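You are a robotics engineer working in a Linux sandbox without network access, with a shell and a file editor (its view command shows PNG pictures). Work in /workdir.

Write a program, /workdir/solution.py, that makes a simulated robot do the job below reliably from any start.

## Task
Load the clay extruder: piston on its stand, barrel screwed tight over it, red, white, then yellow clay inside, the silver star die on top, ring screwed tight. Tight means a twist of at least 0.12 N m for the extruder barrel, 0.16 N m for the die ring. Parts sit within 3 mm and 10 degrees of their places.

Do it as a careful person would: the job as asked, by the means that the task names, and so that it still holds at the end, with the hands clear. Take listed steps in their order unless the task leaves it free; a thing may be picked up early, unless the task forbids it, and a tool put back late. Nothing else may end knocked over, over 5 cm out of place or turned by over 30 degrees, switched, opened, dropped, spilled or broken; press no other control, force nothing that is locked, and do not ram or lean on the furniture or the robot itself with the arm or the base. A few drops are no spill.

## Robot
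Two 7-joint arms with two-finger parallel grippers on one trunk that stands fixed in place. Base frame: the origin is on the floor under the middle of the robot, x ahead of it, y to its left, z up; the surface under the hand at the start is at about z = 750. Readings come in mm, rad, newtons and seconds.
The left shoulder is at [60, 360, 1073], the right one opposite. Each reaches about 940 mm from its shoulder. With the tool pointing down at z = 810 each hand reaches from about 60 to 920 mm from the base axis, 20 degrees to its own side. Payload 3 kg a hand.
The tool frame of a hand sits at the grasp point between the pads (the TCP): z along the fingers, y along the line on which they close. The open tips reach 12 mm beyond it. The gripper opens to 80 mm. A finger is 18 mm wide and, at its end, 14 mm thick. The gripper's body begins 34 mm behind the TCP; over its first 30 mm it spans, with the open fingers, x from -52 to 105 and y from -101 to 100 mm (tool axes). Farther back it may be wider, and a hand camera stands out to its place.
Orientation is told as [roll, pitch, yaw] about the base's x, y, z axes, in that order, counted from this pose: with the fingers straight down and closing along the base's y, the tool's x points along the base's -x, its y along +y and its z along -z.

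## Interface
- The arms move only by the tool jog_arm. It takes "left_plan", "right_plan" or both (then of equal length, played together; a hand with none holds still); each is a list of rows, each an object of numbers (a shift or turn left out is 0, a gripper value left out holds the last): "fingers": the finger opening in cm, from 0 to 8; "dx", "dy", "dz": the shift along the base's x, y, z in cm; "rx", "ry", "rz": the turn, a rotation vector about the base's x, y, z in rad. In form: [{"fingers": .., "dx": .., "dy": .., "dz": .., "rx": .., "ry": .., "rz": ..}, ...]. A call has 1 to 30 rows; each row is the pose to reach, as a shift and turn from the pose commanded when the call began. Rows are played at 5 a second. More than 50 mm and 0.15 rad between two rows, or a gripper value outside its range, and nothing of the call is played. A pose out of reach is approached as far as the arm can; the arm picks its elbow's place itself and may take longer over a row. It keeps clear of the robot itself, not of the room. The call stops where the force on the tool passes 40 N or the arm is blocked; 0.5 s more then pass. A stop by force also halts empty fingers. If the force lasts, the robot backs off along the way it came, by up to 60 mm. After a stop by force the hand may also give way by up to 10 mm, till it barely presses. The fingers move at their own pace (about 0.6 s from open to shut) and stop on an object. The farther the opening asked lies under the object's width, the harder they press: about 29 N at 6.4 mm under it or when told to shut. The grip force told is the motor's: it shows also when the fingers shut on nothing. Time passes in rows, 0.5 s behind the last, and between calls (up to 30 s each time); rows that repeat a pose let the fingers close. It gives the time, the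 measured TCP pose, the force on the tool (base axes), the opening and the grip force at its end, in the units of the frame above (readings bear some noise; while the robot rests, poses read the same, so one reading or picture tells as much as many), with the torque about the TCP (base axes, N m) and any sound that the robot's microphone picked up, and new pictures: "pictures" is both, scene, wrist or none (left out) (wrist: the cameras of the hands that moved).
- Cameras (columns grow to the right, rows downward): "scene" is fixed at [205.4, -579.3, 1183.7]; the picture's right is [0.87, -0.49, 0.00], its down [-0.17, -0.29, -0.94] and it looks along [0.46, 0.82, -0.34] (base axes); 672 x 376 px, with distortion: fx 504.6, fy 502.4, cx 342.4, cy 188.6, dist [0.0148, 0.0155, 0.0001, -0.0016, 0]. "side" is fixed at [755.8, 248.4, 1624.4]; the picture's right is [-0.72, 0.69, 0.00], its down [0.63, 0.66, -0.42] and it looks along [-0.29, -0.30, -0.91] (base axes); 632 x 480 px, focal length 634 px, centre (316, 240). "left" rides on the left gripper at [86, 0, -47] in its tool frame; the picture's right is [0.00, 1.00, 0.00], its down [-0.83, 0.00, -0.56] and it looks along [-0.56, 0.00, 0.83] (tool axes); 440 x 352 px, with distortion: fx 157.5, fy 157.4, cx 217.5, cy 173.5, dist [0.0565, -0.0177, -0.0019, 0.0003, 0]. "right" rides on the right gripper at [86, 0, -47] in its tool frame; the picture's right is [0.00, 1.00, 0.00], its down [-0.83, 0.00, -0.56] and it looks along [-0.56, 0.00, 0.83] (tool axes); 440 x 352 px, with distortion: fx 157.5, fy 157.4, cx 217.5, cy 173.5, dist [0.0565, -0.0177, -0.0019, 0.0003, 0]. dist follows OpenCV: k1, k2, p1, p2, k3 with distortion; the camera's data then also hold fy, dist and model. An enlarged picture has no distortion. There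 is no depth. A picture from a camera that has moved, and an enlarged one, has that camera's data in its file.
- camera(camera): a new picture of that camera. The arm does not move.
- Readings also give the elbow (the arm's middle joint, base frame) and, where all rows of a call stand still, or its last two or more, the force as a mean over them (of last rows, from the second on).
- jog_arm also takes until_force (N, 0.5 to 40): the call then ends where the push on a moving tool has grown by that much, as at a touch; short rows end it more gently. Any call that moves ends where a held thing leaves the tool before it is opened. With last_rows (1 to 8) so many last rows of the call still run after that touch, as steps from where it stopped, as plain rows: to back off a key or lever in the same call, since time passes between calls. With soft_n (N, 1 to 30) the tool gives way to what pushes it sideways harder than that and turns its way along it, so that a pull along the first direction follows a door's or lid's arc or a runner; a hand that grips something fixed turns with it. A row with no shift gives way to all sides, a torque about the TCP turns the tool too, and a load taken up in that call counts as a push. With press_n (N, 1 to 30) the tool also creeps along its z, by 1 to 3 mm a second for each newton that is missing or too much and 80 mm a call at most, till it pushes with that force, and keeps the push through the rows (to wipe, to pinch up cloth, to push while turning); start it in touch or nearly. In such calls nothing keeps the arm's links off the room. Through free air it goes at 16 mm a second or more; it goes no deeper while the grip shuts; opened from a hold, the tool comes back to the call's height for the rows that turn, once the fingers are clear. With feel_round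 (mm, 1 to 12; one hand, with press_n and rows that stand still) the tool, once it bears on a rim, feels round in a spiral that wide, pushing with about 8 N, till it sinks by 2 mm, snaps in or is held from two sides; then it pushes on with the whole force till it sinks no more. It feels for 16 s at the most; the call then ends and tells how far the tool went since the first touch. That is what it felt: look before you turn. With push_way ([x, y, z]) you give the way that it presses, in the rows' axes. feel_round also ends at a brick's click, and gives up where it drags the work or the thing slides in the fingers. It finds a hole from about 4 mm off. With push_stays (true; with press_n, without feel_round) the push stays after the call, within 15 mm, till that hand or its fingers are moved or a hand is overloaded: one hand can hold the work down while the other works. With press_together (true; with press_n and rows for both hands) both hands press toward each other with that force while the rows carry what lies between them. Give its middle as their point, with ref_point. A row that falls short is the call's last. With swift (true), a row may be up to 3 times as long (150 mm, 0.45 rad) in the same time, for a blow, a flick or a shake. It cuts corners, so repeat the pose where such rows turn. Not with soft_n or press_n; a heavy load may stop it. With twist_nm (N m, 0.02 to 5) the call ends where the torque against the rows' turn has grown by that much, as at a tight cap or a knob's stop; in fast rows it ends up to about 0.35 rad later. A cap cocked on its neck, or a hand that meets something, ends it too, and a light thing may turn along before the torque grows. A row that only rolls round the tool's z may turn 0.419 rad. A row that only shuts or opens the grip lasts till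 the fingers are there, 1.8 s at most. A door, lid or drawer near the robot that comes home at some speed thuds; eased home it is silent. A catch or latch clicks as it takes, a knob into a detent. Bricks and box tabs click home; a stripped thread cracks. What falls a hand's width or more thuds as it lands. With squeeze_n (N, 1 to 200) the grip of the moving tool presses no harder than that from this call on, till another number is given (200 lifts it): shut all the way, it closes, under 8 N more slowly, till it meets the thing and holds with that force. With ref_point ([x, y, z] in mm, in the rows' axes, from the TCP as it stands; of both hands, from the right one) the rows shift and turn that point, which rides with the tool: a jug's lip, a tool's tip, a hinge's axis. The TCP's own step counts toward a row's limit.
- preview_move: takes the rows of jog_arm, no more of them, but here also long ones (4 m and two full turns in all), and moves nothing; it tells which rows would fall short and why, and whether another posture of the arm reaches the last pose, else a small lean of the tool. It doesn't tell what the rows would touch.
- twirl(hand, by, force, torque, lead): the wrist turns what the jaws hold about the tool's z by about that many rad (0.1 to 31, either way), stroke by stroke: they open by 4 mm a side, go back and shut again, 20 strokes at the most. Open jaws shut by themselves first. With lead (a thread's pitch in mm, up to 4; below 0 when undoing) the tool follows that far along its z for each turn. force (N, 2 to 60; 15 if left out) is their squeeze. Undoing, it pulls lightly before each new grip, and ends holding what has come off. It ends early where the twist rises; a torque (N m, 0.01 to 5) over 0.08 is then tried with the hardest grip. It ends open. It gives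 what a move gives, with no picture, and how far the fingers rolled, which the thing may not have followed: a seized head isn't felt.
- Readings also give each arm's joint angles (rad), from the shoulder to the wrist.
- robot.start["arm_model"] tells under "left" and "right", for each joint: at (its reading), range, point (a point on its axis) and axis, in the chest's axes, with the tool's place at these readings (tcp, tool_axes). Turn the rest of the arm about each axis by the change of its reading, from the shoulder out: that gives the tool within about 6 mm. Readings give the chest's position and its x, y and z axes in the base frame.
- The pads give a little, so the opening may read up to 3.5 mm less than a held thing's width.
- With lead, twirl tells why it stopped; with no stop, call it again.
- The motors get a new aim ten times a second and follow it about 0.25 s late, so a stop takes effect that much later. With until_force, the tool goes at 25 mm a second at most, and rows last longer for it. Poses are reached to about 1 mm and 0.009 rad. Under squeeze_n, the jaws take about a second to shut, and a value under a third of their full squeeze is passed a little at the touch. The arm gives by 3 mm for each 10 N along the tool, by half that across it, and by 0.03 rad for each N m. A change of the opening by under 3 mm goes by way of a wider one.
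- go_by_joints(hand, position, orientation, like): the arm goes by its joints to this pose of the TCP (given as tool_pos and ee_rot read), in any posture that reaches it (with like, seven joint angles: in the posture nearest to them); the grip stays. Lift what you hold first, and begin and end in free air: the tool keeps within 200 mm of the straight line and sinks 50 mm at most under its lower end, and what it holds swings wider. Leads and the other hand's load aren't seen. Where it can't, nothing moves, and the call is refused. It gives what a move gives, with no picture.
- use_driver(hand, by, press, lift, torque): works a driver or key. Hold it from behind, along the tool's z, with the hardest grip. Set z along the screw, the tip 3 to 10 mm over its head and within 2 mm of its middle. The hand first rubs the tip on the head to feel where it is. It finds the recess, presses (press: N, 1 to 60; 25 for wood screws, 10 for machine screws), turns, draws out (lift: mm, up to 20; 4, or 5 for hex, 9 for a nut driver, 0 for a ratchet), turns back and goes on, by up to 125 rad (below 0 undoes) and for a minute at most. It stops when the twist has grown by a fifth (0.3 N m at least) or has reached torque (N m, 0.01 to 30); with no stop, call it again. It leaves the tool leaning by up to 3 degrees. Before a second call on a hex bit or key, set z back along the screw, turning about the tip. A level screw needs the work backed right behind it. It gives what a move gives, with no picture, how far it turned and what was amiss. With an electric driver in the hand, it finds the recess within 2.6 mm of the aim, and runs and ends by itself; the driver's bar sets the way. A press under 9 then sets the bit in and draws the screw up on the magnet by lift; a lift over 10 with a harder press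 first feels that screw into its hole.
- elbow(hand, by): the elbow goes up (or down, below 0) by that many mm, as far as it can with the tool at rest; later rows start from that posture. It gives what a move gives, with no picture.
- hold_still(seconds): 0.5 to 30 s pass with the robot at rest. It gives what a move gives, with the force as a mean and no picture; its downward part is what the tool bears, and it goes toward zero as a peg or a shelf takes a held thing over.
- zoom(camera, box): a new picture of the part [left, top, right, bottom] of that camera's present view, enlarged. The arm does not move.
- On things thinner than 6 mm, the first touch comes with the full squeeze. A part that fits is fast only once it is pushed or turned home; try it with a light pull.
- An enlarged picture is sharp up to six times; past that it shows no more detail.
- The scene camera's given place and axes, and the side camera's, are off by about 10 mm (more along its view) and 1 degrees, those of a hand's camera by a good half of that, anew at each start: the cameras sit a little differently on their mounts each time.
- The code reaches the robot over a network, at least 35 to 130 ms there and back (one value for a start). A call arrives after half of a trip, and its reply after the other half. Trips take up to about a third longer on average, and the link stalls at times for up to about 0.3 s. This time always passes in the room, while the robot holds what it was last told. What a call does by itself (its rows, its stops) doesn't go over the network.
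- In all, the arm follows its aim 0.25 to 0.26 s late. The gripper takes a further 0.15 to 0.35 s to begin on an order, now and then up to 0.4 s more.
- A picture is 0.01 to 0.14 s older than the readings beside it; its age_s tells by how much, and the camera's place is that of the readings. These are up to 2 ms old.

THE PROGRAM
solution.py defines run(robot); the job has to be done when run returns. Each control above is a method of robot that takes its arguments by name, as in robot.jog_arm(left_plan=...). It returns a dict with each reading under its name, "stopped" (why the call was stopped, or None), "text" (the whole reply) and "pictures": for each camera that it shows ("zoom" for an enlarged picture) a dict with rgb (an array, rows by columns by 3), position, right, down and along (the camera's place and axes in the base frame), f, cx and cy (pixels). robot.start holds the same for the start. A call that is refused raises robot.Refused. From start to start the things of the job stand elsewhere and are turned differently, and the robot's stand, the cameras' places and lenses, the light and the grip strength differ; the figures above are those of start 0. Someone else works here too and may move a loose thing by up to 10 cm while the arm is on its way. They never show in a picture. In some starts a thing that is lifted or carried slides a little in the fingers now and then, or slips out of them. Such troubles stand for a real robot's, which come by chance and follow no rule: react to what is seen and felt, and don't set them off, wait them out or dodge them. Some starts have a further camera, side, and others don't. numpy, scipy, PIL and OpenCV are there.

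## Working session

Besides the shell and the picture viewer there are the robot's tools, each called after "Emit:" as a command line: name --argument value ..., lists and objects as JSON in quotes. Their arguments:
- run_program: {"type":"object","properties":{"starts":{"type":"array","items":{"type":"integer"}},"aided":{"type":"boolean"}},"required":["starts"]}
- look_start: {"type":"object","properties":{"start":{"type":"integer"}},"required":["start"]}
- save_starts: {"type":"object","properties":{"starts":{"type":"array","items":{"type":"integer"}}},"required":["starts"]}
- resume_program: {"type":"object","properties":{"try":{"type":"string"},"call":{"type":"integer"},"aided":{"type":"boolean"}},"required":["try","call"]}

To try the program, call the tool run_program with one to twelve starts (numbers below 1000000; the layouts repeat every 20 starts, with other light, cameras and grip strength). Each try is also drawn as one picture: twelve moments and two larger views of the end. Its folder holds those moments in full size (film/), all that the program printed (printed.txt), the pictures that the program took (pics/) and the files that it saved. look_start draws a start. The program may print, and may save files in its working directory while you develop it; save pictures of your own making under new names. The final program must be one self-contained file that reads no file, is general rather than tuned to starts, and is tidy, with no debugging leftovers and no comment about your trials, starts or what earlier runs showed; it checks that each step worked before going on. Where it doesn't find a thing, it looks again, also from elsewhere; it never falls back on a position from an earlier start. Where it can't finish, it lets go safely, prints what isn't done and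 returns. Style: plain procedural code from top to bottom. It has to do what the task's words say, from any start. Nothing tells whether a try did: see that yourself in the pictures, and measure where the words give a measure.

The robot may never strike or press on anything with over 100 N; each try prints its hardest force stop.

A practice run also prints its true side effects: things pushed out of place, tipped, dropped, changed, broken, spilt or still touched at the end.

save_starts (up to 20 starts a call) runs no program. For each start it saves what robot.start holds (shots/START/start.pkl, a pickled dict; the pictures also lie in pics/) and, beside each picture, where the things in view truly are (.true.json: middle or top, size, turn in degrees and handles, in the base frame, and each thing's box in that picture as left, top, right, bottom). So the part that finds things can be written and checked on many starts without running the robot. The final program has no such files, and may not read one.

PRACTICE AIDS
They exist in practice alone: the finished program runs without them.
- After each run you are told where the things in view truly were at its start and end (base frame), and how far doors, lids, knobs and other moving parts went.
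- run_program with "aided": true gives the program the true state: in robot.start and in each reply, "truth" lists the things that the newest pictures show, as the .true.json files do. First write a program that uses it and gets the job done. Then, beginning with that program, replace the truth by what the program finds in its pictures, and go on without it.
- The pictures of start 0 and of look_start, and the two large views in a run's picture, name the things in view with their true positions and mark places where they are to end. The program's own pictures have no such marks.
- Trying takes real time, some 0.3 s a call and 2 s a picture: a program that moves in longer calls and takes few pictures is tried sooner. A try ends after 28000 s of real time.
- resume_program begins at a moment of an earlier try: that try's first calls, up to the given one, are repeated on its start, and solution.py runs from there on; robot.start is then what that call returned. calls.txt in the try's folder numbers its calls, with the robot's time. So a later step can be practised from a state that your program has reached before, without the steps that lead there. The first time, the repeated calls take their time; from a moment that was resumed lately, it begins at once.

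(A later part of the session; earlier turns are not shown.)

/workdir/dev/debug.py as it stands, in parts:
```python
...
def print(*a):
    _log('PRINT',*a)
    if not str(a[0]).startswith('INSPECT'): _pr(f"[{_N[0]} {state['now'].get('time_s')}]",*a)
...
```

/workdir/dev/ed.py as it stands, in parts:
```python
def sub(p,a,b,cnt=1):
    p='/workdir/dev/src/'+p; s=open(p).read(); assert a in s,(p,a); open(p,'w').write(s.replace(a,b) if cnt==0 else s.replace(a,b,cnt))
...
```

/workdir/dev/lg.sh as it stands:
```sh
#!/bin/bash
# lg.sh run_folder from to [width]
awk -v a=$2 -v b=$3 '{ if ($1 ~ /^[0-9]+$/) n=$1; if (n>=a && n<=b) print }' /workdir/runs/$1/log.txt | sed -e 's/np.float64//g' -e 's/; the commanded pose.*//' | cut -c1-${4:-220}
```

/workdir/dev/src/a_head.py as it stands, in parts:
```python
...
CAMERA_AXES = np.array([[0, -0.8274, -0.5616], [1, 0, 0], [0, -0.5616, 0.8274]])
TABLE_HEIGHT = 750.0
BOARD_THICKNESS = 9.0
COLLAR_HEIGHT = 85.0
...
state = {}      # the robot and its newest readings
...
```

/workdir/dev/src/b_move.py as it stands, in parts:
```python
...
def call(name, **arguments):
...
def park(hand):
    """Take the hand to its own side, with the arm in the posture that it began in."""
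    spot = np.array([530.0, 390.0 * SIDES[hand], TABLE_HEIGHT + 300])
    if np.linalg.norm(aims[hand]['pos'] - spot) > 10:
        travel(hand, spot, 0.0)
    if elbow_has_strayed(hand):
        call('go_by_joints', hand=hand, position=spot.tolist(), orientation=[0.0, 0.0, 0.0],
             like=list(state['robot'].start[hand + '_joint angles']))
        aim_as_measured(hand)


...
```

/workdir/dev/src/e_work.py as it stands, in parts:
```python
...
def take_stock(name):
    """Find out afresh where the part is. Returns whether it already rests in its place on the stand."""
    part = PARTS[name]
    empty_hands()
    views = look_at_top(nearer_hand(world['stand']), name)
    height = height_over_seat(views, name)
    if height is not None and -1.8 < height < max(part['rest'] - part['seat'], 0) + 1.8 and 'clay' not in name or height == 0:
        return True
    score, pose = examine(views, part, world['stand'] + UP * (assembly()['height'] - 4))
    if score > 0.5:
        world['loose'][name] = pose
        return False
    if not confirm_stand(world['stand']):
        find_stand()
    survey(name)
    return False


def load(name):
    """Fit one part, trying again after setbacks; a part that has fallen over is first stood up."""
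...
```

```bash
cd /workdir; dev/lg.sh 017_start1 87 100 260; dev/lg.sh 017_start1 232 246 260; grep -n "def screw" -A45 dev/src_v1/e_work.py
```

```text
87 155.1 screw L 17  {'press_n': 8, 'twist_nm': 0.08} pos [700.0, -30.3, 902.5] rot [0.0, 0.0, -2.377] F [-1.3, -1.7, 1.2] M [0.08, -0.01, 0.08] w 29.4 32.0 j7 -1.749 stopped in row 14 (left hand): the torque grew by the amount asked
88 156.8 screw L 5  {'press_n': 10} pos [700.1, -30.4, 902.4] rot [0.0, 0.0, -2.475] F [-3.77, 2.37, 9.79] M [0.07, 0.13, 0.08] w 29.4 31.4 j7 -1.838 
89 158.4 screw L 5  {'press_n': 10} pos [700.2, -30.5, 902.4] rot [0.0, 0.002, -2.574] F [-3.89, 2.26, 10.21] M [0.07, 0.16, 0.16] w 29.4 31.9 j7 -1.932 
90 160.0 screw L 5  {'press_n': 10} pos [700.3, -30.5, 902.4] rot [0.0, 0.002, -2.674] F [-4.33, 1.83, 10.17] M [0.08, 0.15, 0.19] w 29.4 31.8 j7 -2.023 
91 161.7 screw L 5  {'press_n': 10} pos [700.6, -30.2, 902.1] rot [0.003, 0.004, -2.759] F [-1.41, 0.28, 9.11] M [0.06, 0.1, 0.61] w 29.4 32.5 j7 -2.103 
92 163.6 let_go<screw L 2 4.0  pos [700.6, -30.2, 902.1] rot [0.003, 0.004, -2.759] F [-0.05, -0.05, 0.08] M [-0.01, 0.0, -0.02] w 40.0 0.1 j7 -2.103 
93 165.6 travel<inspect L 7 6.0  pos [700.3, -30.0, 960.1] rot [0.0, -0.005, -2.321] F [-0.14, 0.23, 0.47] M [-0.04, -0.01, 0.02] w 60.2 0.1 j7 -1.702 
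95 167.2 travel<inspect L 4 6.0  pos [643.5, -94.6, 960.7] rot [0.0, -0.005, -2.323] F [0.02, -0.54, -0.15] M [-0.01, -0.03, -0.02] w 60.2 0.0 j7 -1.578 
     fit [94, 96] inspect at [700.56 -29.32 844.93] d [0.56 0.79 0.26] tilt [ 0.13 -0.8 ] q 0.82
PRINT INSPECT barrel [0.56 0.79 0.26] [ 0.13 -0.8 ] 0.8177213894604887 0.5
     fit [94, 96] inspect at [700.61 -30.51 844.66] d [ 0.6 -0.4  0. ] tilt [-0. -0.] q 0.73
====== red clay call 96 wall 332
97 172.3 travel<park<make_room L 19   pos [480.0, 379.5, 1051.3] rot [-0.003, -0.007, -0.025] F [-0.26, 0.35, -0.11] M [-0.04, 0.01, 0.03] w 60.2 0.0 j7 -0.042 
98 176.2 travel<pick R 16 3.1  pos [656.9, -123.5, 961.6] rot [-0.002, -0.005, 1.944] F [0.06, 0.21, 0.33] M [-0.03, -0.01, 0.01] w 31.6 0.0 j7 -1.616 
     fit [99] recognise<check_undisturbed<pick at [ 658.9  -123.45  759.66] d [ 0.48  1.52 -0.  ] tilt [-0.  0.] q 0.99
     fit [99] recognise<check_undisturbed<pick at [ 592.98 -123.29  759.66] d [ 0.62  1.7  -0.  ] tilt [-0. -0.] q 0.81
     fit [99] recognise<check_undisturbed<pick at [ 678.83 -173.59  759.66] d [0.42 1.53 0.  ] tilt [ 0. -0.] q 0.86
     fit [99] recognise<check_undisturbed<pick at [ 635.83 -197.63  759.66] d [0.69 1.47 0.  ] tilt [-0. -0.] q 0.94
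100 178.4 pick R 7   pos [657.6, -125.5, 803.4] rot [0.002, -0.006, 1.944] F [-0.7, -0.5, -0.7] M [-0.02, -0.02, -0.01] w 31.6 0.0 j7 -1.656 
     fit [101] recognise<pick at [ 661.1  -115.37  759.66] d [2.69 9.59 0.  ] tilt [-0.  0.] q 0.03
PRINT Setback with the red clay: the red clay is not where it was seen
232 394.6 screw L 17  {'press_n': 8, 'twist_nm': 0.08} pos [699.3, -31.0, 924.1] rot [0.0, -0.004, -2.693] F [-1.2, -0.1, 0.1] M [0.04, 0.01, 0.21] w 34.6 29.4 j7 -2.005 stopped in row 15 (left hand): the torque grew by the amount asked
233 396.4 screw L 5  {'press_n': 10} pos [699.4, -31.0, 924.1] rot [0.002, 0.002, -2.785] F [-3.75, 2.33, 9.81] M [0.03, 0.07, 0.3] w 34.5 29.9 j7 -2.093 
234 398.2 let_go<screw L 2 4.54  pos [699.4, -31.0, 924.0] rot [0.004, 0.002, -2.785] F [-0.23, 0.06, 0.02] M [-0.04, 0.0, -0.01] w 45.4 0.0 j7 -2.091 
235 400.5 travel<inspect L 8 6.0  pos [700.3, -30.9, 976.1] rot [0.0, -0.009, -2.311] F [0.05, 0.32, 0.23] M [0.03, -0.01, 0.01] w 60.3 0.1 j7 -1.66 
237 402.0 travel<inspect L 4 6.0  pos [644.6, -96.1, 976.2] rot [0.002, -0.005, -2.311] F [-0.27, -0.11, 0.08] M [-0.02, -0.01, -0.02] w 60.3 0.1 j7 -1.532 
     fit [236, 238] inspect at [700.23 -30.7  915.93] d [-0.27  0.02  0.27] tilt [0.66 0.08] q 0.83
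PRINT INSPECT ring [-0.27  0.02  0.27] [0.66 0.08] 0.8313708766490719 1.0
     fit [236, 238] inspect at [700.29 -30.71 844.66] d [-0.2  0.   0. ] tilt [-0. -0.] q 0.74
PRINT The extruder is loaded.
239 406.9 travel<park L 19   pos [478.9, 380.2, 1050.2] rot [0.0, -0.005, -0.012] F [-0.4, 0.41, -0.28] M [0.04, 0.01, -0.01] w 60.3 0.0 j7 -0.063 
wall 763
213:def screw(hand, name):
214-    """Turn the part down its thread, stroke by stroke, pushing so that the stand stays put."""
215-    part = PARTS[name]
216-    low, high = yaw_range(hand, world['stand'])
217-    opening = part['girth'] + 10
218-    centre = world['stand'] + UP * (part['seat'] + part['turning_grip'])
219-    for stroke in range(8):
220-        move(hand, dict(pos=centre, lean=np.zeros(3)), dict(yaw=high), step=10)
221-        move(hand, fingers=0, squeeze_n=200)
222-        check_holding(hand, part)
223-        stopped = attempt(hand, dict(yaw=low), roll=0.3, rest=0, press_n=8, twist_nm=0.08)
224-        tight = False
225-        while stopped and aims[hand]['yaw'] > low + 0.2 and not tight:
226-            attempt(hand, dict(yaw=aims[hand]['yaw'] - 0.1), roll=0.034, rest=2, press_n=10)
227-            tight = abs(state['now'][hand + '_moment'][2]) > part['twist']
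228-        let_go(hand, opening)
229-        if tight:
230-            return
231-    raise Setback(f'the {name} does not come tight')
232-
233-
234-def inspect(hand, name):
235-    """Look from the side and from above whether the part sits where it belongs."""
236-    part, shape = PARTS[name], assembly()
237-    top = world['stand'] + UP * max(shape['height'], part['seat'] + part['height'])
238-    views = []
239-    for offset in ((0, 0, 38), (86, 0, 38)):
240-        pos, yaw, lean = pose_for_view(hand, top, offset, -1.75)
241-        travel(hand, pos, yaw, lean, fingers=60)
242-        views.append(look(hand, top - UP * 10, 60))
243-    seat = world['stand'] + UP * part['seat']
244-    inside = 'clay' in name
245-    pose, share = fit(views[inside:], part, (seat, UPRIGHT), (2, 4, 0 if inside else 0.1), 4)
246-    print('INSPECT', name, pose[0] - seat, np.degrees(pose[1][:2, 2]), share, colour_match(views[1], part, pose))
247-    world['fitted'].append(name)
248-    pose, share = fit(views, assembly(), (world['stand'], UPRIGHT), (3, 0, 0), 4)
249-    world['stand'] = pose[0]
250-
251-
252-def fit_part(name):
253-    hand = pick(name)
254-    insert(hand, name)
255-    let_go(hand, PARTS[name]['girth'] + 10)
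256-    del world['loose'][name]
257-    if 'twist' in PARTS[name]:
258-        screw(hand, name)
```

```bash
cd /workdir; grep -E "park|go_by_joints" runs/020_start7/log.txt runs/018_start8/log.txt runs/019_start7/log.txt | sed -e 's/np.float64//g' -e 's/; the commanded pose.*//' -e 's/F \[.*\] w / w /' | cut -c1-420; python3 - <<'E'
import pickle
s=pickle.load(open('/workdir/shots/0/start.pkl','rb'))
import pprint
pprint.pprint(s['arm_model'],width=200)
for k in (0,1,2,3,4,5,6,7):
    s=pickle.load(open(f'/workdir/shots/{k}/start.pkl','rb')); print(s['left_joint angles'],s['right_joint angles'],s['left_tool_pos'],s['right_tool_pos'])
E
```

```text
runs/020_start7/log.txt:177 263.7 travel<park<make_room R 4   pos [530.1, -390.4, 1050.9] rot [0.0, 0.0, -0.002]  w 59.9 0.0 j [0.1, -0.2, -0.1, 2.4, -0.0, 1.0, -0.0] 
runs/020_start7/log.txt:191 282.4 travel<park<make_room L 9   pos [530.2, 389.3, 1049.8] rot [0.004, -0.005, 0.002]  w 60.2 0.0 j [0.3, -0.2, -0.4, 2.4, -0.1, 1.0, 0.0] 
runs/020_start7/log.txt:195 289.1 travel<park<make_room R 10   pos [530.9, -390.0, 1050.0] rot [0.0, 0.0, -0.002]  w 59.9 0.3 j [0.0, -0.2, -0.1, 2.4, -0.0, 1.0, -0.0] 
runs/020_start7/log.txt:200 302.6 travel<park<make_room L 22   pos [530.4, 390.3, 1050.7] rot [0.007, -0.003, 0.0]  w 45.0 0.2 j [0.3, -0.2, -0.4, 2.4, -0.1, 1.0, 0.0] 
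runs/020_start7/log.txt:210 324.3 travel<park<make_room R 19   pos [529.0, -390.3, 1050.4] rot [0.002, -0.003, 0.001]  w 11.0 0.2 j [0.1, -0.2, -0.1, 2.4, -0.0, 1.0, -0.0] 
runs/020_start7/log.txt:220 339.9 travel<park<make_room L 9   pos [529.3, 389.5, 1051.6] rot [0.003, 0.0, -0.002]  w 60.0 0.0 j [0.5, -0.2, -0.6, 2.4, -0.2, 1.0, 0.1] 
runs/020_start7/log.txt:221 go_by_joints {'hand': 'left', 'position': [530.0, 390.0, 1050.0], 'orientation': [0.0, 0.0, 0.0], 'like': [0.182, 0.246, 0.147, 1.993, -0.038, 0.902, -1.848]} time_s: 343.5 | left_tool_pos: [530.0, 390.3, 1050.2] | left_ee_rot: [-0.002, 0.0, 0.0] | left_force: [1.0, 0.1, -0.6] | left_moment: [-0.01, 0.01, -0.02] | left_width: 60.0 | left_finger_force: 0.0 | left_joint angles: [-1.199, -0.4
runs/020_start7/log.txt:225 350.2 travel<park<make_room R 10   pos [527.9, -388.4, 1051.2] rot [0.002, -0.003, 0.001]  w 11.0 0.0 j [0.0, -0.2, -0.1, 2.4, -0.0, 1.0, -0.0] 
runs/020_start7/log.txt:226 go_by_joints {'hand': 'left', 'position': [530.0, 390.0, 1050.0], 'orientation': [0.0, 0.0, 0.0], 'like': [0.182, 0.246, 0.147, 1.993, -0.038, 0.902, -1.848]} time_s: 350.9 | left_tool_pos: [530.1, 390.2, 1050.2] | left_ee_rot: [-0.002, -0.002, 0.0] | left_force: [0.3, 1.0, -0.3] | left_moment: [0.0, -0.01, -0.04] | left_width: 60.0 | left_finger_force: 0.1 | left_joint angles: [-1.197, -0
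runs/020_start7/log.txt:231 364.1 travel<park<make_room L 22   pos [529.0, 388.9, 1049.6] rot [0.005, -0.002, 0.002]  w 44.8 0.1 j [-1.2, -0.4, 1.1, 2.3, 0.4, 1.1, -0.4] 
runs/020_start7/log.txt:232 go_by_joints {'hand': 'left', 'position': [530.0, 390.0, 1050.0], 'orientation': [0.0, 0.0, 0.0], 'like': [0.182, 0.246, 0.147, 1.993, -0.038, 0.902, -1.848]} time_s: 364.9 | left_tool_pos: [530.1, 389.9, 1049.9] | left_ee_rot: [0.005, -0.002, 0.0] | left_force: [0.4, 0.2, 0.2] | left_moment: [-0.01, 0.02, 0.01] | left_width: 44.8 | left_finger_force: 0.0 | left_joint angles: [-1.185, -0.4
runs/020_start7/log.txt:245 400.7 travel<park<make_room R 30   pos [538.8, -342.2, 1043.3] rot [0.002, -0.005, 0.277]  w 45.5 0.1 j [-0.2, -0.2, 0.2, 2.3, 0.1, 1.0, -0.3] 
runs/020_start7/log.txt:246 402.3 travel<park<make_room R 5   pos [530.8, -388.3, 1049.6] rot [0.002, -0.004, 0.0]  w 45.5 0.1 j [-0.3, -0.2, 0.2, 2.4, 0.1, 1.0, -0.1] 
runs/020_start7/log.txt:256 418.0 travel<park<make_room L 9   pos [529.6, 390.4, 1049.8] rot [-0.005, -0.002, -0.002]  w 60.2 0.1 j [-0.8, -0.3, 0.7, 2.4, 0.2, 1.0, -0.2] 
runs/020_start7/log.txt:257 go_by_joints {'hand': 'left', 'position': [530.0, 390.0, 1050.0], 'orientation': [0.0, 0.0, 0.0], 'like': [0.182, 0.246, 0.147, 1.993, -0.038, 0.902, -1.848]} time_s: 419.3 | left_tool_pos: [530.0, 390.0, 1050.4] | left_ee_rot: [0.002, 0.002, -0.003] | left_force: [0.1, -0.6, -0.8] | left_moment: [-0.02, -0.02, -0.03] | left_width: 60.2 | left_finger_force: 0.1 | left_joint angles: [-1.199
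runs/020_start7/log.txt:261 426.7 travel<park<make_room R 10   pos [530.1, -391.0, 1049.9] rot [-0.002, -0.002, -0.002]  w 45.5 0.0 j [-0.2, -0.2, 0.2, 2.4, 0.0, 1.0, -0.1] 
runs/020_start7/log.txt:262 go_by_joints {'hand': 'left', 'position': [530.0, 390.0, 1050.0], 'orientation': [0.0, 0.0, 0.0], 'like': [0.182, 0.246, 0.147, 1.993, -0.038, 0.902, -1.848]} time_s: 427.5 | left_tool_pos: [529.9, 390.4, 1050.2] | left_ee_rot: [0.002, 0.002, -0.003] | left_force: [-0.1, 0.4, -0.8] | left_moment: [0.0, -0.02, 0.01] | left_width: 60.2 | left_finger_force: 0.0 | left_joint angles: [-1.197, -
runs/020_start7/log.txt:284 470.3 travel<park<make_room L 9   pos [530.4, 390.7, 1049.5] rot [-0.002, 0.0, 0.0]  w 59.7 0.0 j [-1.4, -0.7, 1.2, 2.3, 0.7, 1.2, -0.6] 
runs/020_start7/log.txt:285 go_by_joints {'hand': 'left', 'position': [530.0, 390.0, 1050.0], 'orientation': [0.0, 0.0, 0.0], 'like': [0.182, 0.246, 0.147, 1.993, -0.038, 0.902, -1.848]} time_s: 471.4 | left_tool_pos: [530.0, 390.2, 1050.6] | left_ee_rot: [-0.002, -0.002, 0.002] | left_force: [-0.2, -1.4, -0.3] | left_moment: [0.02, 0.01, -0.01] | left_width: 59.7 | left_finger_force: 0.1 | left_joint angles: [-1.199
runs/020_start7/log.txt:289 477.8 travel<park<make_room R 10   pos [529.7, -388.2, 1048.2] rot [-0.002, -0.002, -0.004]  w 45.5 0.0 j [-0.3, -0.2, 0.2, 2.4, 0.1, 1.0, -0.1] 
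runs/020_start7/log.txt:290 go_by_joints {'hand': 'left', 'position': [530.0, 390.0, 1050.0], 'orientation': [0.0, 0.0, 0.0], 'like': [0.182, 0.246, 0.147, 1.993, -0.038, 0.902, -1.848]} time_s: 478.6 | left_tool_pos: [529.8, 390.4, 1049.6] | left_ee_rot: [-0.002, -0.002, 0.0] | left_force: [0.7, -0.9, -0.2] | left_moment: [-0.02, 0.0, 0.0] | left_width: 59.7 | left_finger_force: 0.0 | left_joint angles: [-1.199, -0.
runs/020_start7/log.txt:331 571.6 travel<park<withdraw L 18   pos [529.7, 391.1, 1050.4] rot [0.003, 0.004, -0.001]  w 60.4 0.0 j [-0.3, -0.2, 0.2, 2.4, 0.0, 1.0, -0.1] 
runs/019_start7/log.txt:189 279.5 travel<park<make_room L 9   pos [480.6, 378.7, 1048.8] rot [0.0, -0.004, -0.002]  w 60.2 0.0 j [0.3, -0.4, -0.3, 2.5, -0.1, 1.0, 0.1] 
runs/019_start7/log.txt:193 286.1 travel<park<make_room R 10   pos [480.7, -381.7, 1049.1] rot [-0.002, 0.001, -0.003]  w 59.9 0.0 j [0.0, -0.4, -0.1, 2.5, -0.0, 1.0, -0.0] 
runs/019_start7/log.txt:215 325.5 travel<park<make_room L 9   pos [480.1, 380.8, 1050.2] rot [-0.002, -0.002, 0.002]  w 59.9 0.1 j [0.6, -0.4, -0.6, 2.5, -0.3, 1.0, 0.2] 
runs/019_start7/log.txt:219 332.2 travel<park<make_room R 10   pos [480.5, -380.1, 1051.7] rot [-0.002, 0.0, -0.005]  w 59.9 0.2 j [0.0, -0.4, -0.1, 2.5, -0.0, 1.0, -0.0] 
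{'left': {'at': [0.08238, -0.21363, 0.08709, 2.19056, 0.02007, 1.16413, 0.15952],
          'axis': [[0.0, 0.0, -1.0], [0.0824, 0.9966, 0.0], [0.2113, -0.0175, -0.9773], [0.1668, 0.9858, 0.0185], [-0.9067, 0.146, 0.3956], [0.159, 0.9873, 0.0], [0.0001, 0.0, 1.0]],
          'point': [[60.0, 360.0, 0.0], [60.0, 360.0, 0.0], [-6.8, 365.5, 308.8], [72.7, 351.7, 326.2], [452.8, 288.9, 250.1], [452.8, 288.9, 250.1], [539.7, 274.9, 143.1]],
          'range': [[-2.86234, 2.86234], [-1.72788, 1.72788], [-2.86234, 2.86234], [0.10472, 3.03687], [-2.86234, 2.86234], [-0.57596, 3.12414], [-3.64774, 2.07694]],
          'slides': [False, False, False, False, False, False, False],
          'tcp': [539.7, 274.9, 43.1],
          'tool_axes': [[-1.0, 0.0002, 0.0001], [0.0002, 1.0, 0.0], [-0.0001, 0.0, -1.0]]},
 'right': {'at': [0.1953, -0.07976, 0.08988, 2.0944, 0.00785, 1.12644, 0.2817],
           'axis': [[0.0, 0.0, 1.0], [-0.1941, 0.981, 0.0], [-0.0782, -0.0155, 0.9968], [-0.2811, 0.9596, -0.0072], [0.8674, 0.2509, -0.4297], [-0.2779, 0.9606, 0.0], [0.0001, 0.0, -1.0]],
           'point': [[60.0, -360.0, 0.0], [60.0, -360.0, 0.0], [35.3, -364.9, 315.0], [114.2, -341.7, 321.5], [481.1, -234.9, 231.0], [481.1, -234.9, 231.0], [565.7, -210.4, 124.0]],
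           'range': [[-2.86234, 2.86234], [-1.72788, 1.72788], [-2.86234, 2.86234], [0.10472, 3.03687], [-2.86234, 2.86234], [-0.57596, 3.12414], [-3.64774, 2.07694]],
           'slides': [False, False, False, False, False, False, False],
           'tcp': [565.7, -210.4, 24.0],
           'tool_axes': [[-1.0, 0.0001, -0.0001], [0.0001, 1.0, 0.0], [0.0001, 0.0, -1.0]]}}
[0.082, -0.213, 0.087, 2.19, 0.021, 1.164, 0.159] [0.195, -0.08, 0.091, 2.094, 0.009, 1.126, 0.281] [539.6, 274.8, 1116.1] [565.7, -210.7, 1097.0]
[0.396, -0.065, 0.08, 2.197, 0.007, 1.009, 0.473] [0.168, -0.215, 0.12, 2.372, 0.031, 0.983, 0.269] [520.9, 121.4, 1052.1] [506.9, -225.4, 1047.7]
[0.169, -0.014, 0.098, 2.197, 0.002, 0.958, 0.267] [0.351, -0.11, 0.094, 2.309, 0.012, 0.942, 0.438] [568.6, 220.1, 1029.8] [505.9, -146.3, 1030.0]
[0.093, 0.12, 0.08, 1.993, -0.01, 1.03, 0.178] [0.162, 0.222, 0.08, 1.899, -0.021, 1.021, 0.253] [630.7, 261.7, 1042.6] [651.2, -216.5, 1025.5]
[0.223, -0.361, 0.106, 2.424, 0.042, 1.077, 0.302] [0.12, -0.356, 0.113, 2.433, 0.045, 1.061, 0.206] [466.9, 217.2, 1080.8] [479.1, -256.8, 1075.6]
[0.168, -0.237, 0.152, 2.45, 0.045, 0.927, 0.288] [0.375, -0.155, 0.099, 2.203, 0.017, 1.094, 0.464] [487.7, 216.7, 1027.9] [503.6, -129.9, 1088.0]
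[0.283, 0.291, 0.108, 1.747, -0.035, 1.107, 0.401] [0.003, -0.291, 0.082, 2.431, 0.028, 1.0, 0.068] [652.2, 123.7, 1046.5] [502.7, -320.3, 1054.6]
[0.216, -0.272, 0.134, 2.494, 0.045, 0.918, 0.318] [0.223, -0.058, 0.084, 2.011, 0.005, 1.189, 0.305] [471.4, 207.9, 1024.5] [573.7, -196.1, 1119.7]
```

```bash
cd /workdir/dev && python3 - <<'E'
from ed import *
sub('a_head.py',"TABLE_HEIGHT = 750.0\n","EASY_POSTURE = [0.0, -0.2, 0.0, 2.35, 0.0, 1.0, 0.0]\nTABLE_HEIGHT = 750.0\n")
sub('b_move.py','''    """Take the hand to its own side, with the arm in the posture that it began in."""''','''    """Take the hand to its own side, with the elbow up."""''')
sub('b_move.py','''        call('go_by_joints', hand=hand, position=spot.tolist(), orientation=[0.0, 0.0, 0.0],
             like=list(state['robot'].start[hand + '_joint angles']))
''','''        call('go_by_joints', hand=hand, position=spot.tolist(), orientation=[0.0, 0.0, 0.0], like=EASY_POSTURE)
''')
sub('e_work.py','''    if height is not None and -1.8 < height < max(part['rest'] - part['seat'], 0) + 1.8 and 'clay' not in name or height == 0:''','''    if height is not None and -1.8 < height < part['rest'] - part['seat'] + 1.8:''')
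E
./build.sh
```

```text
1190 ../solution.py
```

Emit:
run_program --starts '[2,8,9,10,11,12,13,14]' --aided true

```text
start 2: the program ran to its end; ended at 402 s after 238 calls; force stops 0; side effects: none; picture: runs/021_start2/film.png
truly, at the start (base frame, mm): piston middle [593.0, 148.0, 766.0], turned 100.0 degrees; clay slug middle [676.0, 139.0, 767.0], turned -142.0 degrees; clay slug middle [610.0, 23.0, 767.0], turned -144.0 degrees; clay slug middle [720.0, -151.0, 767.0], turned -83.0 degrees; star die middle [621.0, -83.0, 770.0], turned -16.0 degrees; extruder barrel middle [723.0, 131.0, 798.0], turned -112.0 degrees; die ring middle [609.0, 87.0, 766.0], turned 12.0 degrees; square die middle [635.0, -148.0, 770.0], turned -90.0 degrees; notebook middle [615.0, 385.0, 756.0], turned 7.0 degrees; extruder stand middle [705.0, 20.0, 809.0], turned -90.0 degrees; clay work board middle [670.0, 20.0, 754.0], turned -90.0 degrees; microfibre cloth middle [865.0, 218.0, 761.0], its own corners [[789.0, 301.0, 753.0], [785.0, 291.0, 759.0], [773.0, 286.0, 762.0], [795.0, 302.0, 770.0]], 27% lying open; unbaked clay toadstool middle [850.0, 400.0, 782.0], turned -70.0 degrees; scale power key middle [781.0, -324.0, 772.0], slid to -0.0 (shut 0.0, open 2.0); baking tile middle [850.0, 400.0, 753.0], turned -87.0 degrees
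truly, at the end (base frame, mm): piston middle [700.0, 19.0, 859.0], turned 137.0 degrees; clay slug middle [700.0, 19.0, 874.0], turned -143.0 degrees; clay slug middle [701.0, 18.0, 890.0], turned -155.0 degrees; clay slug middle [701.0, 19.0, 906.0], turned -83.0 degrees; star die middle [700.0, 19.0, 928.0], turned -3.0 degrees; extruder barrel middle [700.0, 19.0, 884.0], turned -113.0 degrees; die ring middle [700.0, 19.0, 922.0], turned -41.0 degrees; notebook middle [615.0, 385.0, 756.0], turned 7.0 degrees; scale tare key middle [778.0, -418.0, 772.0], slid to -0.0 (shut 0.0, open 2.0); scale power key middle [781.0, -324.0, 772.0], slid to -0.0 (shut 0.0, open 2.0); square die middle [635.0, -149.0, 770.0], turned -90.0 degrees; unbaked clay toadstool middle [850.0, 400.0, 782.0], turned -70.0 degrees; digital scale middle [848.0, -373.0, 762.0], turned -92.0 degrees; baking tile middle [850.0, 400.0, 753.0], turned -87.0 degrees; catalyst bottle cap middle [900.0, -545.0, 854.0], turned -105.0 degrees
truly, parts that move: scale power key slides from 0 (shut) to 2 (open) mm: -0 at the start, -0 to -0 on the way, -0 at the end; scale tare key slides from 0 (shut) to 2 (open) mm: -0 at the start, -0 to -0 on the way, -0 at the end; top pedestal drawer slides from 0 (shut) to 455 (open) mm: 0 at the start, 0 to 0 on the way, 0 at the end
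[37 59.2] Setback with the piston: the piston is not where it was seen
[237 397.1] The extruder is loaded.

start 8: the program ran to its end; ended at 943 s after 555 calls; force stops 0; side effects: none; picture: runs/021_start8/film.png
truly, at the start (base frame, mm): piston middle [593.0, 76.0, 766.0], turned -132.0 degrees; clay slug middle [725.0, -135.0, 767.0], turned -90.0 degrees; clay slug middle [624.0, -86.0, 767.0], turned 104.0 degrees; clay slug middle [595.0, -219.0, 767.0], turned -59.0 degrees; star die middle [742.0, -189.0, 770.0], turned 144.0 degrees; extruder barrel middle [729.0, 95.0, 798.0], turned -22.0 degrees; die ring middle [607.0, -19.0, 766.0], turned -155.0 degrees; square die middle [635.0, -198.0, 770.0], turned -90.0 degrees; notebook middle [615.0, 335.0, 756.0], turned 7.0 degrees; extruder stand middle [705.0, -30.0, 809.0], turned -90.0 degrees; clay work board middle [670.0, -30.0, 754.0], turned -90.0 degrees; microfibre cloth middle [865.0, 168.0, 761.0], its own corners [[789.0, 251.0, 753.0], [785.0, 241.0, 759.0], [773.0, 236.0, 762.0], [795.0, 252.0, 770.0]], 27% lying open
truly, at the end (base frame, mm): piston middle [700.0, -31.0, 859.0], turned -132.0 degrees; clay slug middle [700.0, -31.0, 874.0], turned -89.0 degrees; clay slug middle [700.0, -31.0, 890.0], turned -163.0 degrees; clay slug middle [699.0, -31.0, 906.0], turned -94.0 degrees; star die middle [743.0, -193.0, 770.0], turned 151.0 degrees; extruder barrel middle [700.0, -31.0, 884.0], turned -24.0 degrees; die ring middle [607.0, -19.0, 766.0], turned -155.0 degrees; notebook middle [615.0, 335.0, 756.0], turned 7.0 degrees; square die middle [635.0, -198.0, 770.0], turned -90.0 degrees; scale power key middle [781.0, -374.0, 772.0], slid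 to -0.0 (shut 0.0, open 2.0); scale tare key middle [778.0, -468.0, 772.0], slid to -0.0 (shut 0.0, open 2.0); unbaked clay toadstool middle [850.0, 350.0, 782.0], turned -70.0 degrees; digital scale middle [848.0, -423.0, 762.0], turned -92.0 degrees; baking tile middle [850.0, 350.0, 753.0], turned -87.0 degrees
truly, parts that move: top pedestal drawer slides from 0 (shut) to 455 (open) mm: 0 at the start, 0 to 0 on the way, 0 at the end; scale power key slides from 0 (shut) to 2 (open) mm: -0 at the start, -0 to -0 on the way, -0 at the end; scale tare key slides from 0 (shut) to 2 (open) mm: -0 at the start, -0 to -0 on the way, -0 at the end
[158 248.5] Setback with the star die: stopped in row 7 (right hand): the held thing left the tool; the commanded pose is now the measured one
[202 326.8] Setback with the star die: the stand is not to be seen
[248 405.5] Setback with the star die: the stand is not to be seen
[294 483.6] Setback with the star die: the stand is not to be seen
[340 561.9] Setback with the star die: the stand is not to be seen
[382 636.3] Setback with the star die: the stand is not to be seen
[428 714.7] Setback with the star die: the stand is not to be seen
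[470 789.1] Setback with the star die: the stand is not to be seen
[512 863.8] Setback with the star die: the stand is not to be seen
[554 938.6] Setback with the star die: the stand is not to be seen
[554 938.6] Not done: star die, ring (the star die could not be fitted).

start 9: the program ran to its end; ended at 388 s after 212 calls; force stops 0; side effects: none; picture: runs/021_start9/film.png
truly, at the start (base frame, mm): piston middle [685.0, -162.0, 766.0], turned -71.0 degrees; clay slug middle [729.0, 141.0, 767.0], turned -3.0 degrees; clay slug middle [683.0, -110.0, 767.0], turned -87.0 degrees; clay slug middle [598.0, -10.0, 767.0], turned 124.0 degrees; star die middle [630.0, -95.0, 770.0], turned 35.0 degrees; extruder barrel middle [602.0, 53.0, 798.0], turned 20.0 degrees; die ring middle [618.0, 200.0, 766.0], turned -115.0 degrees; square die middle [635.0, -148.0, 770.0], turned -90.0 degrees; extruder stand middle [705.0, 20.0, 809.0], turned -90.0 degrees; notebook middle [615.0, 385.0, 756.0], turned 7.0 degrees; clay work board middle [670.0, 20.0, 754.0], turned -90.0 degrees; scale power key middle [781.0, -324.0, 772.0], slid to -0.0 (shut 0.0, open 2.0); microfibre cloth middle [865.0, 218.0, 761.0], its own corners [[789.0, 301.0, 753.0], [785.0, 291.0, 759.0], [773.0, 286.0, 762.0], [795.0, 302.0, 770.0]], 27% lying open; unbaked clay toadstool middle [850.0, 400.0, 782.0], turned -70.0 degrees; scale tare key middle [778.0, -417.0, 772.0], slid to -0.0 (shut 0.0, open 2.0); baking tile middle [850.0, 400.0, 753.0], turned -87.0 degrees
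truly, at the end (base frame, mm): piston middle [701.0, 19.0, 859.0], turned -70.0 degrees; clay slug middle [701.0, 19.0, 874.0], turned -2.0 degrees; clay slug middle [701.0, 20.0, 890.0], turned -82.0 degrees; clay slug middle [701.0, 20.0, 906.0], turned 127.0 degrees; star die middle [701.0, 19.0, 928.0], turned 39.0 degrees; extruder barrel middle [701.0, 19.0, 884.0], turned 37.0 degrees; die ring middle [701.0, 19.0, 922.0], turned -130.0 degrees; notebook middle [615.0, 385.0, 756.0], turned 7.0 degrees; scale tare key middle [778.0, -417.0, 772.0], slid to -0.0 (shut 0.0, open 2.0); scale power key middle [781.0, -324.0, 772.0], slid to -0.0 (shut 0.0, open 2.0); square die middle [636.0, -148.0, 770.0], turned -90.0 degrees; unbaked clay toadstool middle [850.0, 400.0, 782.0], turned -70.0 degrees; digital scale middle [849.0, -373.0, 762.0], turned -92.0 degrees; baking tile middle [850.0, 400.0, 753.0], turned -87.0 degrees; catalyst bottle cap middle [900.0, -545.0, 854.0], turned -105.0 degrees
truly, parts that move: scale power key slides from 0 (shut) to 2 (open) mm: -0 at the start, -0 to -0 on the way, -0 at the end; scale tare key slides from 0 (shut) to 2 (open) mm: -0 at the start, -0 to -0 on the way, -0 at the end; top pedestal drawer slides from 0 (shut) to 455 (open) mm: 0 at the start, 0 to 0 on the way, 0 at the end
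[211 383.4] The extruder is loaded.

start 10: the program ran to its end; ended at 362 s after 214 calls; force stops 0; side effects: none; picture: runs/021_start10/film.png
truly, at the start (base frame, mm): piston middle [612.0, 28.0, 766.0], turned 115.0 degrees; clay slug middle [600.0, 88.0, 767.0], turned -79.0 degrees; clay slug middle [664.0, -93.0, 767.0], turned -172.0 degrees; clay slug middle [604.0, -16.0, 767.0], turned 17.0 degrees; star die middle [700.0, -148.0, 770.0], turned -90.0 degrees; extruder barrel middle [665.0, 132.0, 798.0], turned 93.0 degrees; die ring middle [609.0, 195.0, 766.0], turned 97.0 degrees; square die middle [635.0, -148.0, 770.0], turned -90.0 degrees; notebook middle [615.0, 385.0, 756.0], turned 7.0 degrees; scale power key middle [781.0, -324.0, 772.0], slid to -0.0 (shut 0.0, open 2.0); extruder stand middle [705.0, 20.0, 809.0], turned -90.0 degrees; unbaked clay toadstool middle [850.0, 400.0, 782.0], turned -70.0 degrees; clay work board middle [670.0, 20.0, 754.0], turned -90.0 degrees; scale tare key middle [778.0, -418.0, 772.0], slid to -0.0 (shut 0.0, open 2.0); microfibre cloth middle [865.0, 218.0, 761.0], its own corners [[789.0, 301.0, 753.0], [785.0, 291.0, 759.0], [773.0, 286.0, 762.0], [795.0, 302.0, 770.0]], 27% lying open; baking tile middle [850.0, 400.0, 753.0], turned -87.0 degrees
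truly, at the end (base frame, mm): piston middle [701.0, 19.0, 859.0], turned 137.0 degrees; clay slug middle [701.0, 19.0, 874.0], turned -117.0 degrees; clay slug middle [701.0, 18.0, 890.0], turned -173.0 degrees; clay slug middle [701.0, 18.0, 906.0], turned -26.0 degrees; star die middle [701.0, 19.0, 928.0], turned -90.0 degrees; extruder barrel middle [701.0, 19.0, 884.0], turned 95.0 degrees; die ring middle [701.0, 19.0, 922.0], turned 81.0 degrees; notebook middle [615.0, 385.0, 756.0], turned 7.0 degrees; scale tare key middle [778.0, -418.0, 772.0], slid to -0.0 (shut 0.0, open 2.0); scale power key middle [781.0, -324.0, 772.0], slid to -0.0 (shut 0.0, open 2.0); square die middle [635.0, -148.0, 770.0], turned -90.0 degrees; unbaked clay toadstool middle [850.0, 400.0, 782.0], turned -70.0 degrees; digital scale middle [848.0, -373.0, 762.0], turned -92.0 degrees; baking tile middle [850.0, 400.0, 753.0], turned -87.0 degrees; catalyst bottle cap middle [900.0, -545.0, 854.0], turned -105.0 degrees
truly, parts that move: scale power key slides from 0 (shut) to 2 (open) mm: -0 at the start, -0 to -0 on the way, -0 at the end; scale tare key slides from 0 (shut) to 2 (open) mm: -0 at the start, -0 to -0 on the way, -0 at the end; top pedestal drawer slides from 0 (shut) to 455 (open) mm: 0 at the start, 0 to 0 on the way, 0 at the end
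[213 357.7] The extruder is loaded.

start 11: the program ran to its end; ended at 374 s after 212 calls; force stops 0; side effects: none; picture: runs/021_start11/film.png
truly, at the start (base frame, mm): piston middle [620.0, 75.0, 766.0], turned -90.0 degrees; clay slug middle [598.0, -119.0, 767.0], turned -127.0 degrees; clay slug middle [610.0, -67.0, 767.0], turned -132.0 degrees; clay slug middle [709.0, -211.0, 767.0], turned -45.0 degrees; star die middle [618.0, 6.0, 770.0], turned -166.0 degrees; extruder barrel middle [733.0, 76.0, 798.0], turned 45.0 degrees; die ring middle [625.0, 119.0, 766.0], turned -2.0 degrees; square die middle [635.0, -198.0, 770.0], turned -90.0 degrees; notebook middle [615.0, 335.0, 756.0], turned 7.0 degrees; extruder stand middle [705.0, -30.0, 809.0], turned -90.0 degrees; clay work board middle [670.0, -30.0, 754.0], turned -90.0 degrees; scale power key middle [781.0, -374.0, 772.0], slid to -0.0 (shut 0.0, open 2.0); unbaked clay toadstool middle [850.0, 350.0, 782.0], turned -70.0 degrees; scale tare key middle [778.0, -468.0, 772.0], slid to -0.0 (shut 0.0, open 2.0)
truly, at the end (base frame, mm): piston middle [700.0, -31.0, 859.0], turned -116.0 degrees; clay slug middle [701.0, -32.0, 874.0], turned -105.0 degrees; clay slug middle [701.0, -31.0, 890.0], turned -175.0 degrees; clay slug middle [700.0, -31.0, 906.0], turned -44.0 degrees; star die middle [700.0, -32.0, 928.0], turned -156.0 degrees; extruder barrel middle [700.0, -31.0, 884.0], turned 46.0 degrees; die ring middle [700.0, -31.0, 922.0], turned -13.0 degrees; notebook middle [615.0, 335.0, 756.0], turned 7.0 degrees; square die middle [635.0, -199.0, 770.0], turned -90.0 degrees; scale power key middle [781.0, -374.0, 772.0], slid to -0.0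 (shut 0.0, open 2.0); scale tare key middle [778.0, -468.0, 772.0], slid to -0.0 (shut 0.0, open 2.0); unbaked clay toadstool middle [850.0, 350.0, 782.0], turned -70.0 degrees; digital scale middle [848.0, -423.0, 762.0], turned -92.0 degrees; baking tile middle [850.0, 350.0, 753.0], turned -87.0 degrees
truly, parts that move: scale power key slides from 0 (shut) to 2 (open) mm: -0 at the start, -0 to -0 on the way, -0 at the end; scale tare key slides from 0 (shut) to 2 (open) mm: -0 at the start, -0 to -0 on the way, -0 at the end; top pedestal drawer slides from 0 (shut) to 455 (open) mm: 0 at the start, 0 to 0 on the way, 0 at the end
[211 368.7] The extruder is loaded.

start 12: the program ran to its end; ended at 882 s after 520 calls; force stops 0; side effects: none; picture: runs/021_start12/film.png
truly, at the start (base frame, mm): piston middle [629.0, 89.0, 766.0], turned 6.0 degrees; clay slug middle [608.0, -34.0, 767.0], turned -65.0 degrees; clay slug middle [599.0, -103.0, 767.0], turned 167.0 degrees; clay slug middle [622.0, 53.0, 767.0], turned 175.0 degrees; star die middle [738.0, -150.0, 770.0], turned -70.0 degrees; extruder barrel middle [741.0, 83.0, 798.0], turned -170.0 degrees; die ring middle [658.0, -132.0, 766.0], turned 94.0 degrees; square die middle [635.0, -198.0, 770.0], turned -90.0 degrees; scale power key middle [781.0, -374.0, 772.0], slid to -0.0 (shut 0.0, open 2.0); extruder stand middle [705.0, -30.0, 809.0], turned -90.0 degrees; clay work board middle [670.0, -30.0, 754.0], turned -90.0 degrees; scale tare key middle [778.0, -468.0, 772.0], slid to -0.0 (shut 0.0, open 2.0); notebook middle [615.0, 335.0, 756.0], turned 7.0 degrees; digital scale middle [848.0, -423.0, 762.0], turned -92.0 degrees; microfibre cloth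 middle [865.0, 168.0, 761.0], its own corners [[789.0, 251.0, 753.0], [785.0, 241.0, 759.0], [773.0, 236.0, 762.0], [795.0, 252.0, 770.0]], 27% lying open
truly, at the end (base frame, mm): piston middle [700.0, -30.0, 859.0], turned 7.0 degrees; clay slug middle [700.0, -31.0, 874.0], turned -52.0 degrees; clay slug middle [699.0, -30.0, 890.0], turned -173.0 degrees; clay slug middle [614.0, -44.0, 767.0], turned 174.0 degrees; star die middle [738.0, -150.0, 770.0], turned -70.0 degrees; extruder barrel middle [700.0, -30.0, 884.0], turned -172.0 degrees; die ring middle [658.0, -132.0, 766.0], turned 94.0 degrees; notebook middle [615.0, 335.0, 756.0], turned 7.0 degrees; square die middle [635.0, -198.0, 770.0], turned -90.0 degrees; scale power key middle [781.0, -374.0, 772.0], slid to -0.0 (shut 0.0, open 2.0); scale tare key middle [778.0, -468.0, 772.0], slid to -0.0 (shut 0.0, open 2.0); unbaked clay toadstool middle [850.0, 350.0, 782.0], turned -70.0 degrees; digital scale middle [848.0, -423.0, 762.0], turned -92.0 degrees; baking tile middle [850.0, 350.0, 753.0], turned -87.0 degrees
truly, parts that move: scale power key slides from 0 (shut) to 2 (open) mm: -0 at the start, -0 to -0 on the way, -0 at the end; scale tare key slides from 0 (shut) to 2 (open) mm: -0 at the start, -0 to -0 on the way, -0 at the end; top pedestal drawer slides from 0 (shut) to 455 (open) mm: 0 at the start, 0 to 0 on the way, 0 at the end
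[135 219.5] Setback with the yellow clay: the yellow clay is not where it was seen
[176 292.5] Setback with the yellow clay: the stand is not to be seen
[218 364.6] Setback with the yellow clay: the stand is not to be seen
[260 436.9] Setback with the yellow clay: the stand is not to be seen
[303 510.9] Setback with the yellow clay: the stand is not to be seen
[345 582.8] Setback with the yellow clay: the stand is not to be seen
[389 657.1] Setback with the yellow clay: the stand is not to be seen
[433 731.4] Setback with the yellow clay: the stand is not to be seen
[477 805.4] Setback with the yellow clay: the stand is not to be seen
[519 877.2] Setback with the yellow clay: the stand is not to be seen
[519 877.2] Not done: yellow clay, star die, ring (the yellow clay could not be fitted).

start 13: the program ran to its end; ended at 337 s after 209 calls; force stops 0; side effects: none; picture: runs/021_start13/film.png
truly, at the start (base frame, mm): piston middle [716.0, 44.0, 766.0], turned -139.0 degrees; clay slug middle [746.0, -196.0, 767.0], turned 115.0 degrees; clay slug middle [670.0, -198.0, 767.0], turned 134.0 degrees; clay slug middle [614.0, 67.0, 767.0], turned 20.0 degrees; star die middle [620.0, -184.0, 770.0], turned 60.0 degrees; extruder barrel middle [597.0, -117.0, 798.0], turned -57.0 degrees; die ring middle [611.0, -17.0, 766.0], turned 104.0 degrees; square die middle [635.0, -248.0, 770.0], turned -90.0 degrees; extruder stand middle [705.0, -80.0, 809.0], turned -90.0 degrees; clay work board middle [670.0, -80.0, 754.0], turned -90.0 degrees; notebook middle [615.0, 285.0, 756.0], turned 7.0 degrees; scale power key middle [781.0, -424.0, 772.0], slid to -0.0 (shut 0.0, open 2.0); scale tare key middle [778.0, -518.0, 772.0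], slid to -0.0 (shut 0.0, open 2.0)
truly, at the end (base frame, mm): piston middle [702.0, -78.0, 859.0], turned -143.0 degrees; clay slug middle [701.0, -78.0, 874.0], turned 99.0 degrees; clay slug middle [701.0, -78.0, 890.0], turned 125.0 degrees; clay slug middle [702.0, -78.0, 906.0], turned 16.0 degrees; star die middle [701.0, -78.0, 928.0], turned 65.0 degrees; extruder barrel middle [702.0, -79.0, 884.0], turned -75.0 degrees; die ring middle [702.0, -79.0, 922.0], turned 109.0 degrees; notebook middle [615.0, 285.0, 756.0], turned 7.0 degrees; square die middle [636.0, -248.0, 770.0], turned -90.0 degrees; scale power key middle [781.0, -424.0, 772.0], slid to -0.0 (shut 0.0, open 2.0); scale tare key middle [778.0, -518.0, 772.0], slid to -0.0 (shut 0.0, open 2.0); unbaked clay toadstool middle [850.0, 300.0, 782.0], turned -70.0 degrees; digital scale middle [848.0, -473.0, 762.0], turned -92.0 degrees; baking tile middle [850.0, 300.0, 753.0], turned -87.0 degrees; extruder stand middle [707.0, -79.0, 809.0], turned -90.0 degrees
truly, parts that move: scale power key slides from 0 (shut) to 2 (open) mm: -0 at the start, -0 to -0 on the way, -0 at the end; scale tare key slides from 0 (shut) to 2 (open) mm: -0 at the start, -0 to -0 on the way, -0 at the end; top pedestal drawer slides from 0 (shut) to 455 (open) mm: 0 at the start, 0 to 0 on the way, 0 at the end; dial turns from 0 (shut) to 355 (open) degrees: 0 at the start, 0 to 0 on the way, 0 at the end; middle pedestal drawer slides from 0 (shut) to 455 (open) mm: 0 at the start, 0 to 0 on the way, 0 at the end
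[208 331.9] The extruder is loaded.

start 14: the program ran to its end; ended at 385 s after 230 calls; force stops 0; side effects: none; picture: runs/021_start14/film.png
truly, at the start (base frame, mm): piston middle [740.0, 208.0, 766.0], turned -93.0 degrees; clay slug middle [675.0, 136.0, 767.0], turned 4.0 degrees; clay slug middle [741.0, -153.0, 767.0], turned -158.0 degrees; clay slug middle [636.0, -92.0, 767.0], turned -153.0 degrees; star die middle [679.0, -161.0, 770.0], turned 158.0 degrees; extruder barrel middle [600.0, 181.0, 798.0], turned 121.0 degrees; die ring middle [598.0, -27.0, 766.0], turned 99.0 degrees; notebook middle [615.0, 385.0, 756.0], turned 7.0 degrees; square die middle [635.0, -148.0, 770.0], turned -90.0 degrees; scale power key middle [781.0, -324.0, 772.0], slid to -0.0 (shut 0.0, open 2.0); extruder stand middle [705.0, 20.0, 809.0], turned -90.0 degrees; clay work board middle [670.0, 20.0, 754.0], turned -90.0 degrees
truly, at the end (base frame, mm): piston middle [700.0, 20.0, 859.0], turned -94.0 degrees; clay slug middle [700.0, 20.0, 874.0], turned 4.0 degrees; clay slug middle [700.0, 21.0, 890.0], turned -157.0 degrees; clay slug middle [700.0, 21.0, 906.0], turned -147.0 degrees; star die middle [700.0, 21.0, 928.0], turned 156.0 degrees; extruder barrel middle [701.0, 20.0, 884.0], turned 120.0 degrees; die ring middle [701.0, 20.0, 922.0], turned 51.0 degrees; notebook middle [615.0, 385.0, 756.0], turned 7.0 degrees; scale power key middle [781.0, -324.0, 772.0], slid to -0.0 (shut 0.0, open 2.0); square die middle [636.0, -148.0, 770.0], turned -90.0 degrees; unbaked clay toadstool middle [850.0, 400.0, 782.0], turned -70.0 degrees; digital scale middle [849.0, -373.0, 762.0], turned -92.0 degrees; baking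 tile middle [850.0, 400.0, 753.0], turned -87.0 degrees
truly, parts that move: scale power key slides from 0 (shut) to 2 (open) mm: -0 at the start, -0 to -0 on the way, -0 at the end; scale tare key slides from 0 (shut) to 2 (open) mm: -0 at the start, -0 to -0 on the way, -0 at the end; top pedestal drawer slides from 0 (shut) to 455 (open) mm: 0 at the start, 0 to 0 on the way, 0 at the end; dial turns from 0 (shut) to 355 (open) degrees: 0 at the start, 0 to 0 on the way, 0 at the end
[229 380.3] The extruder is loaded.
```

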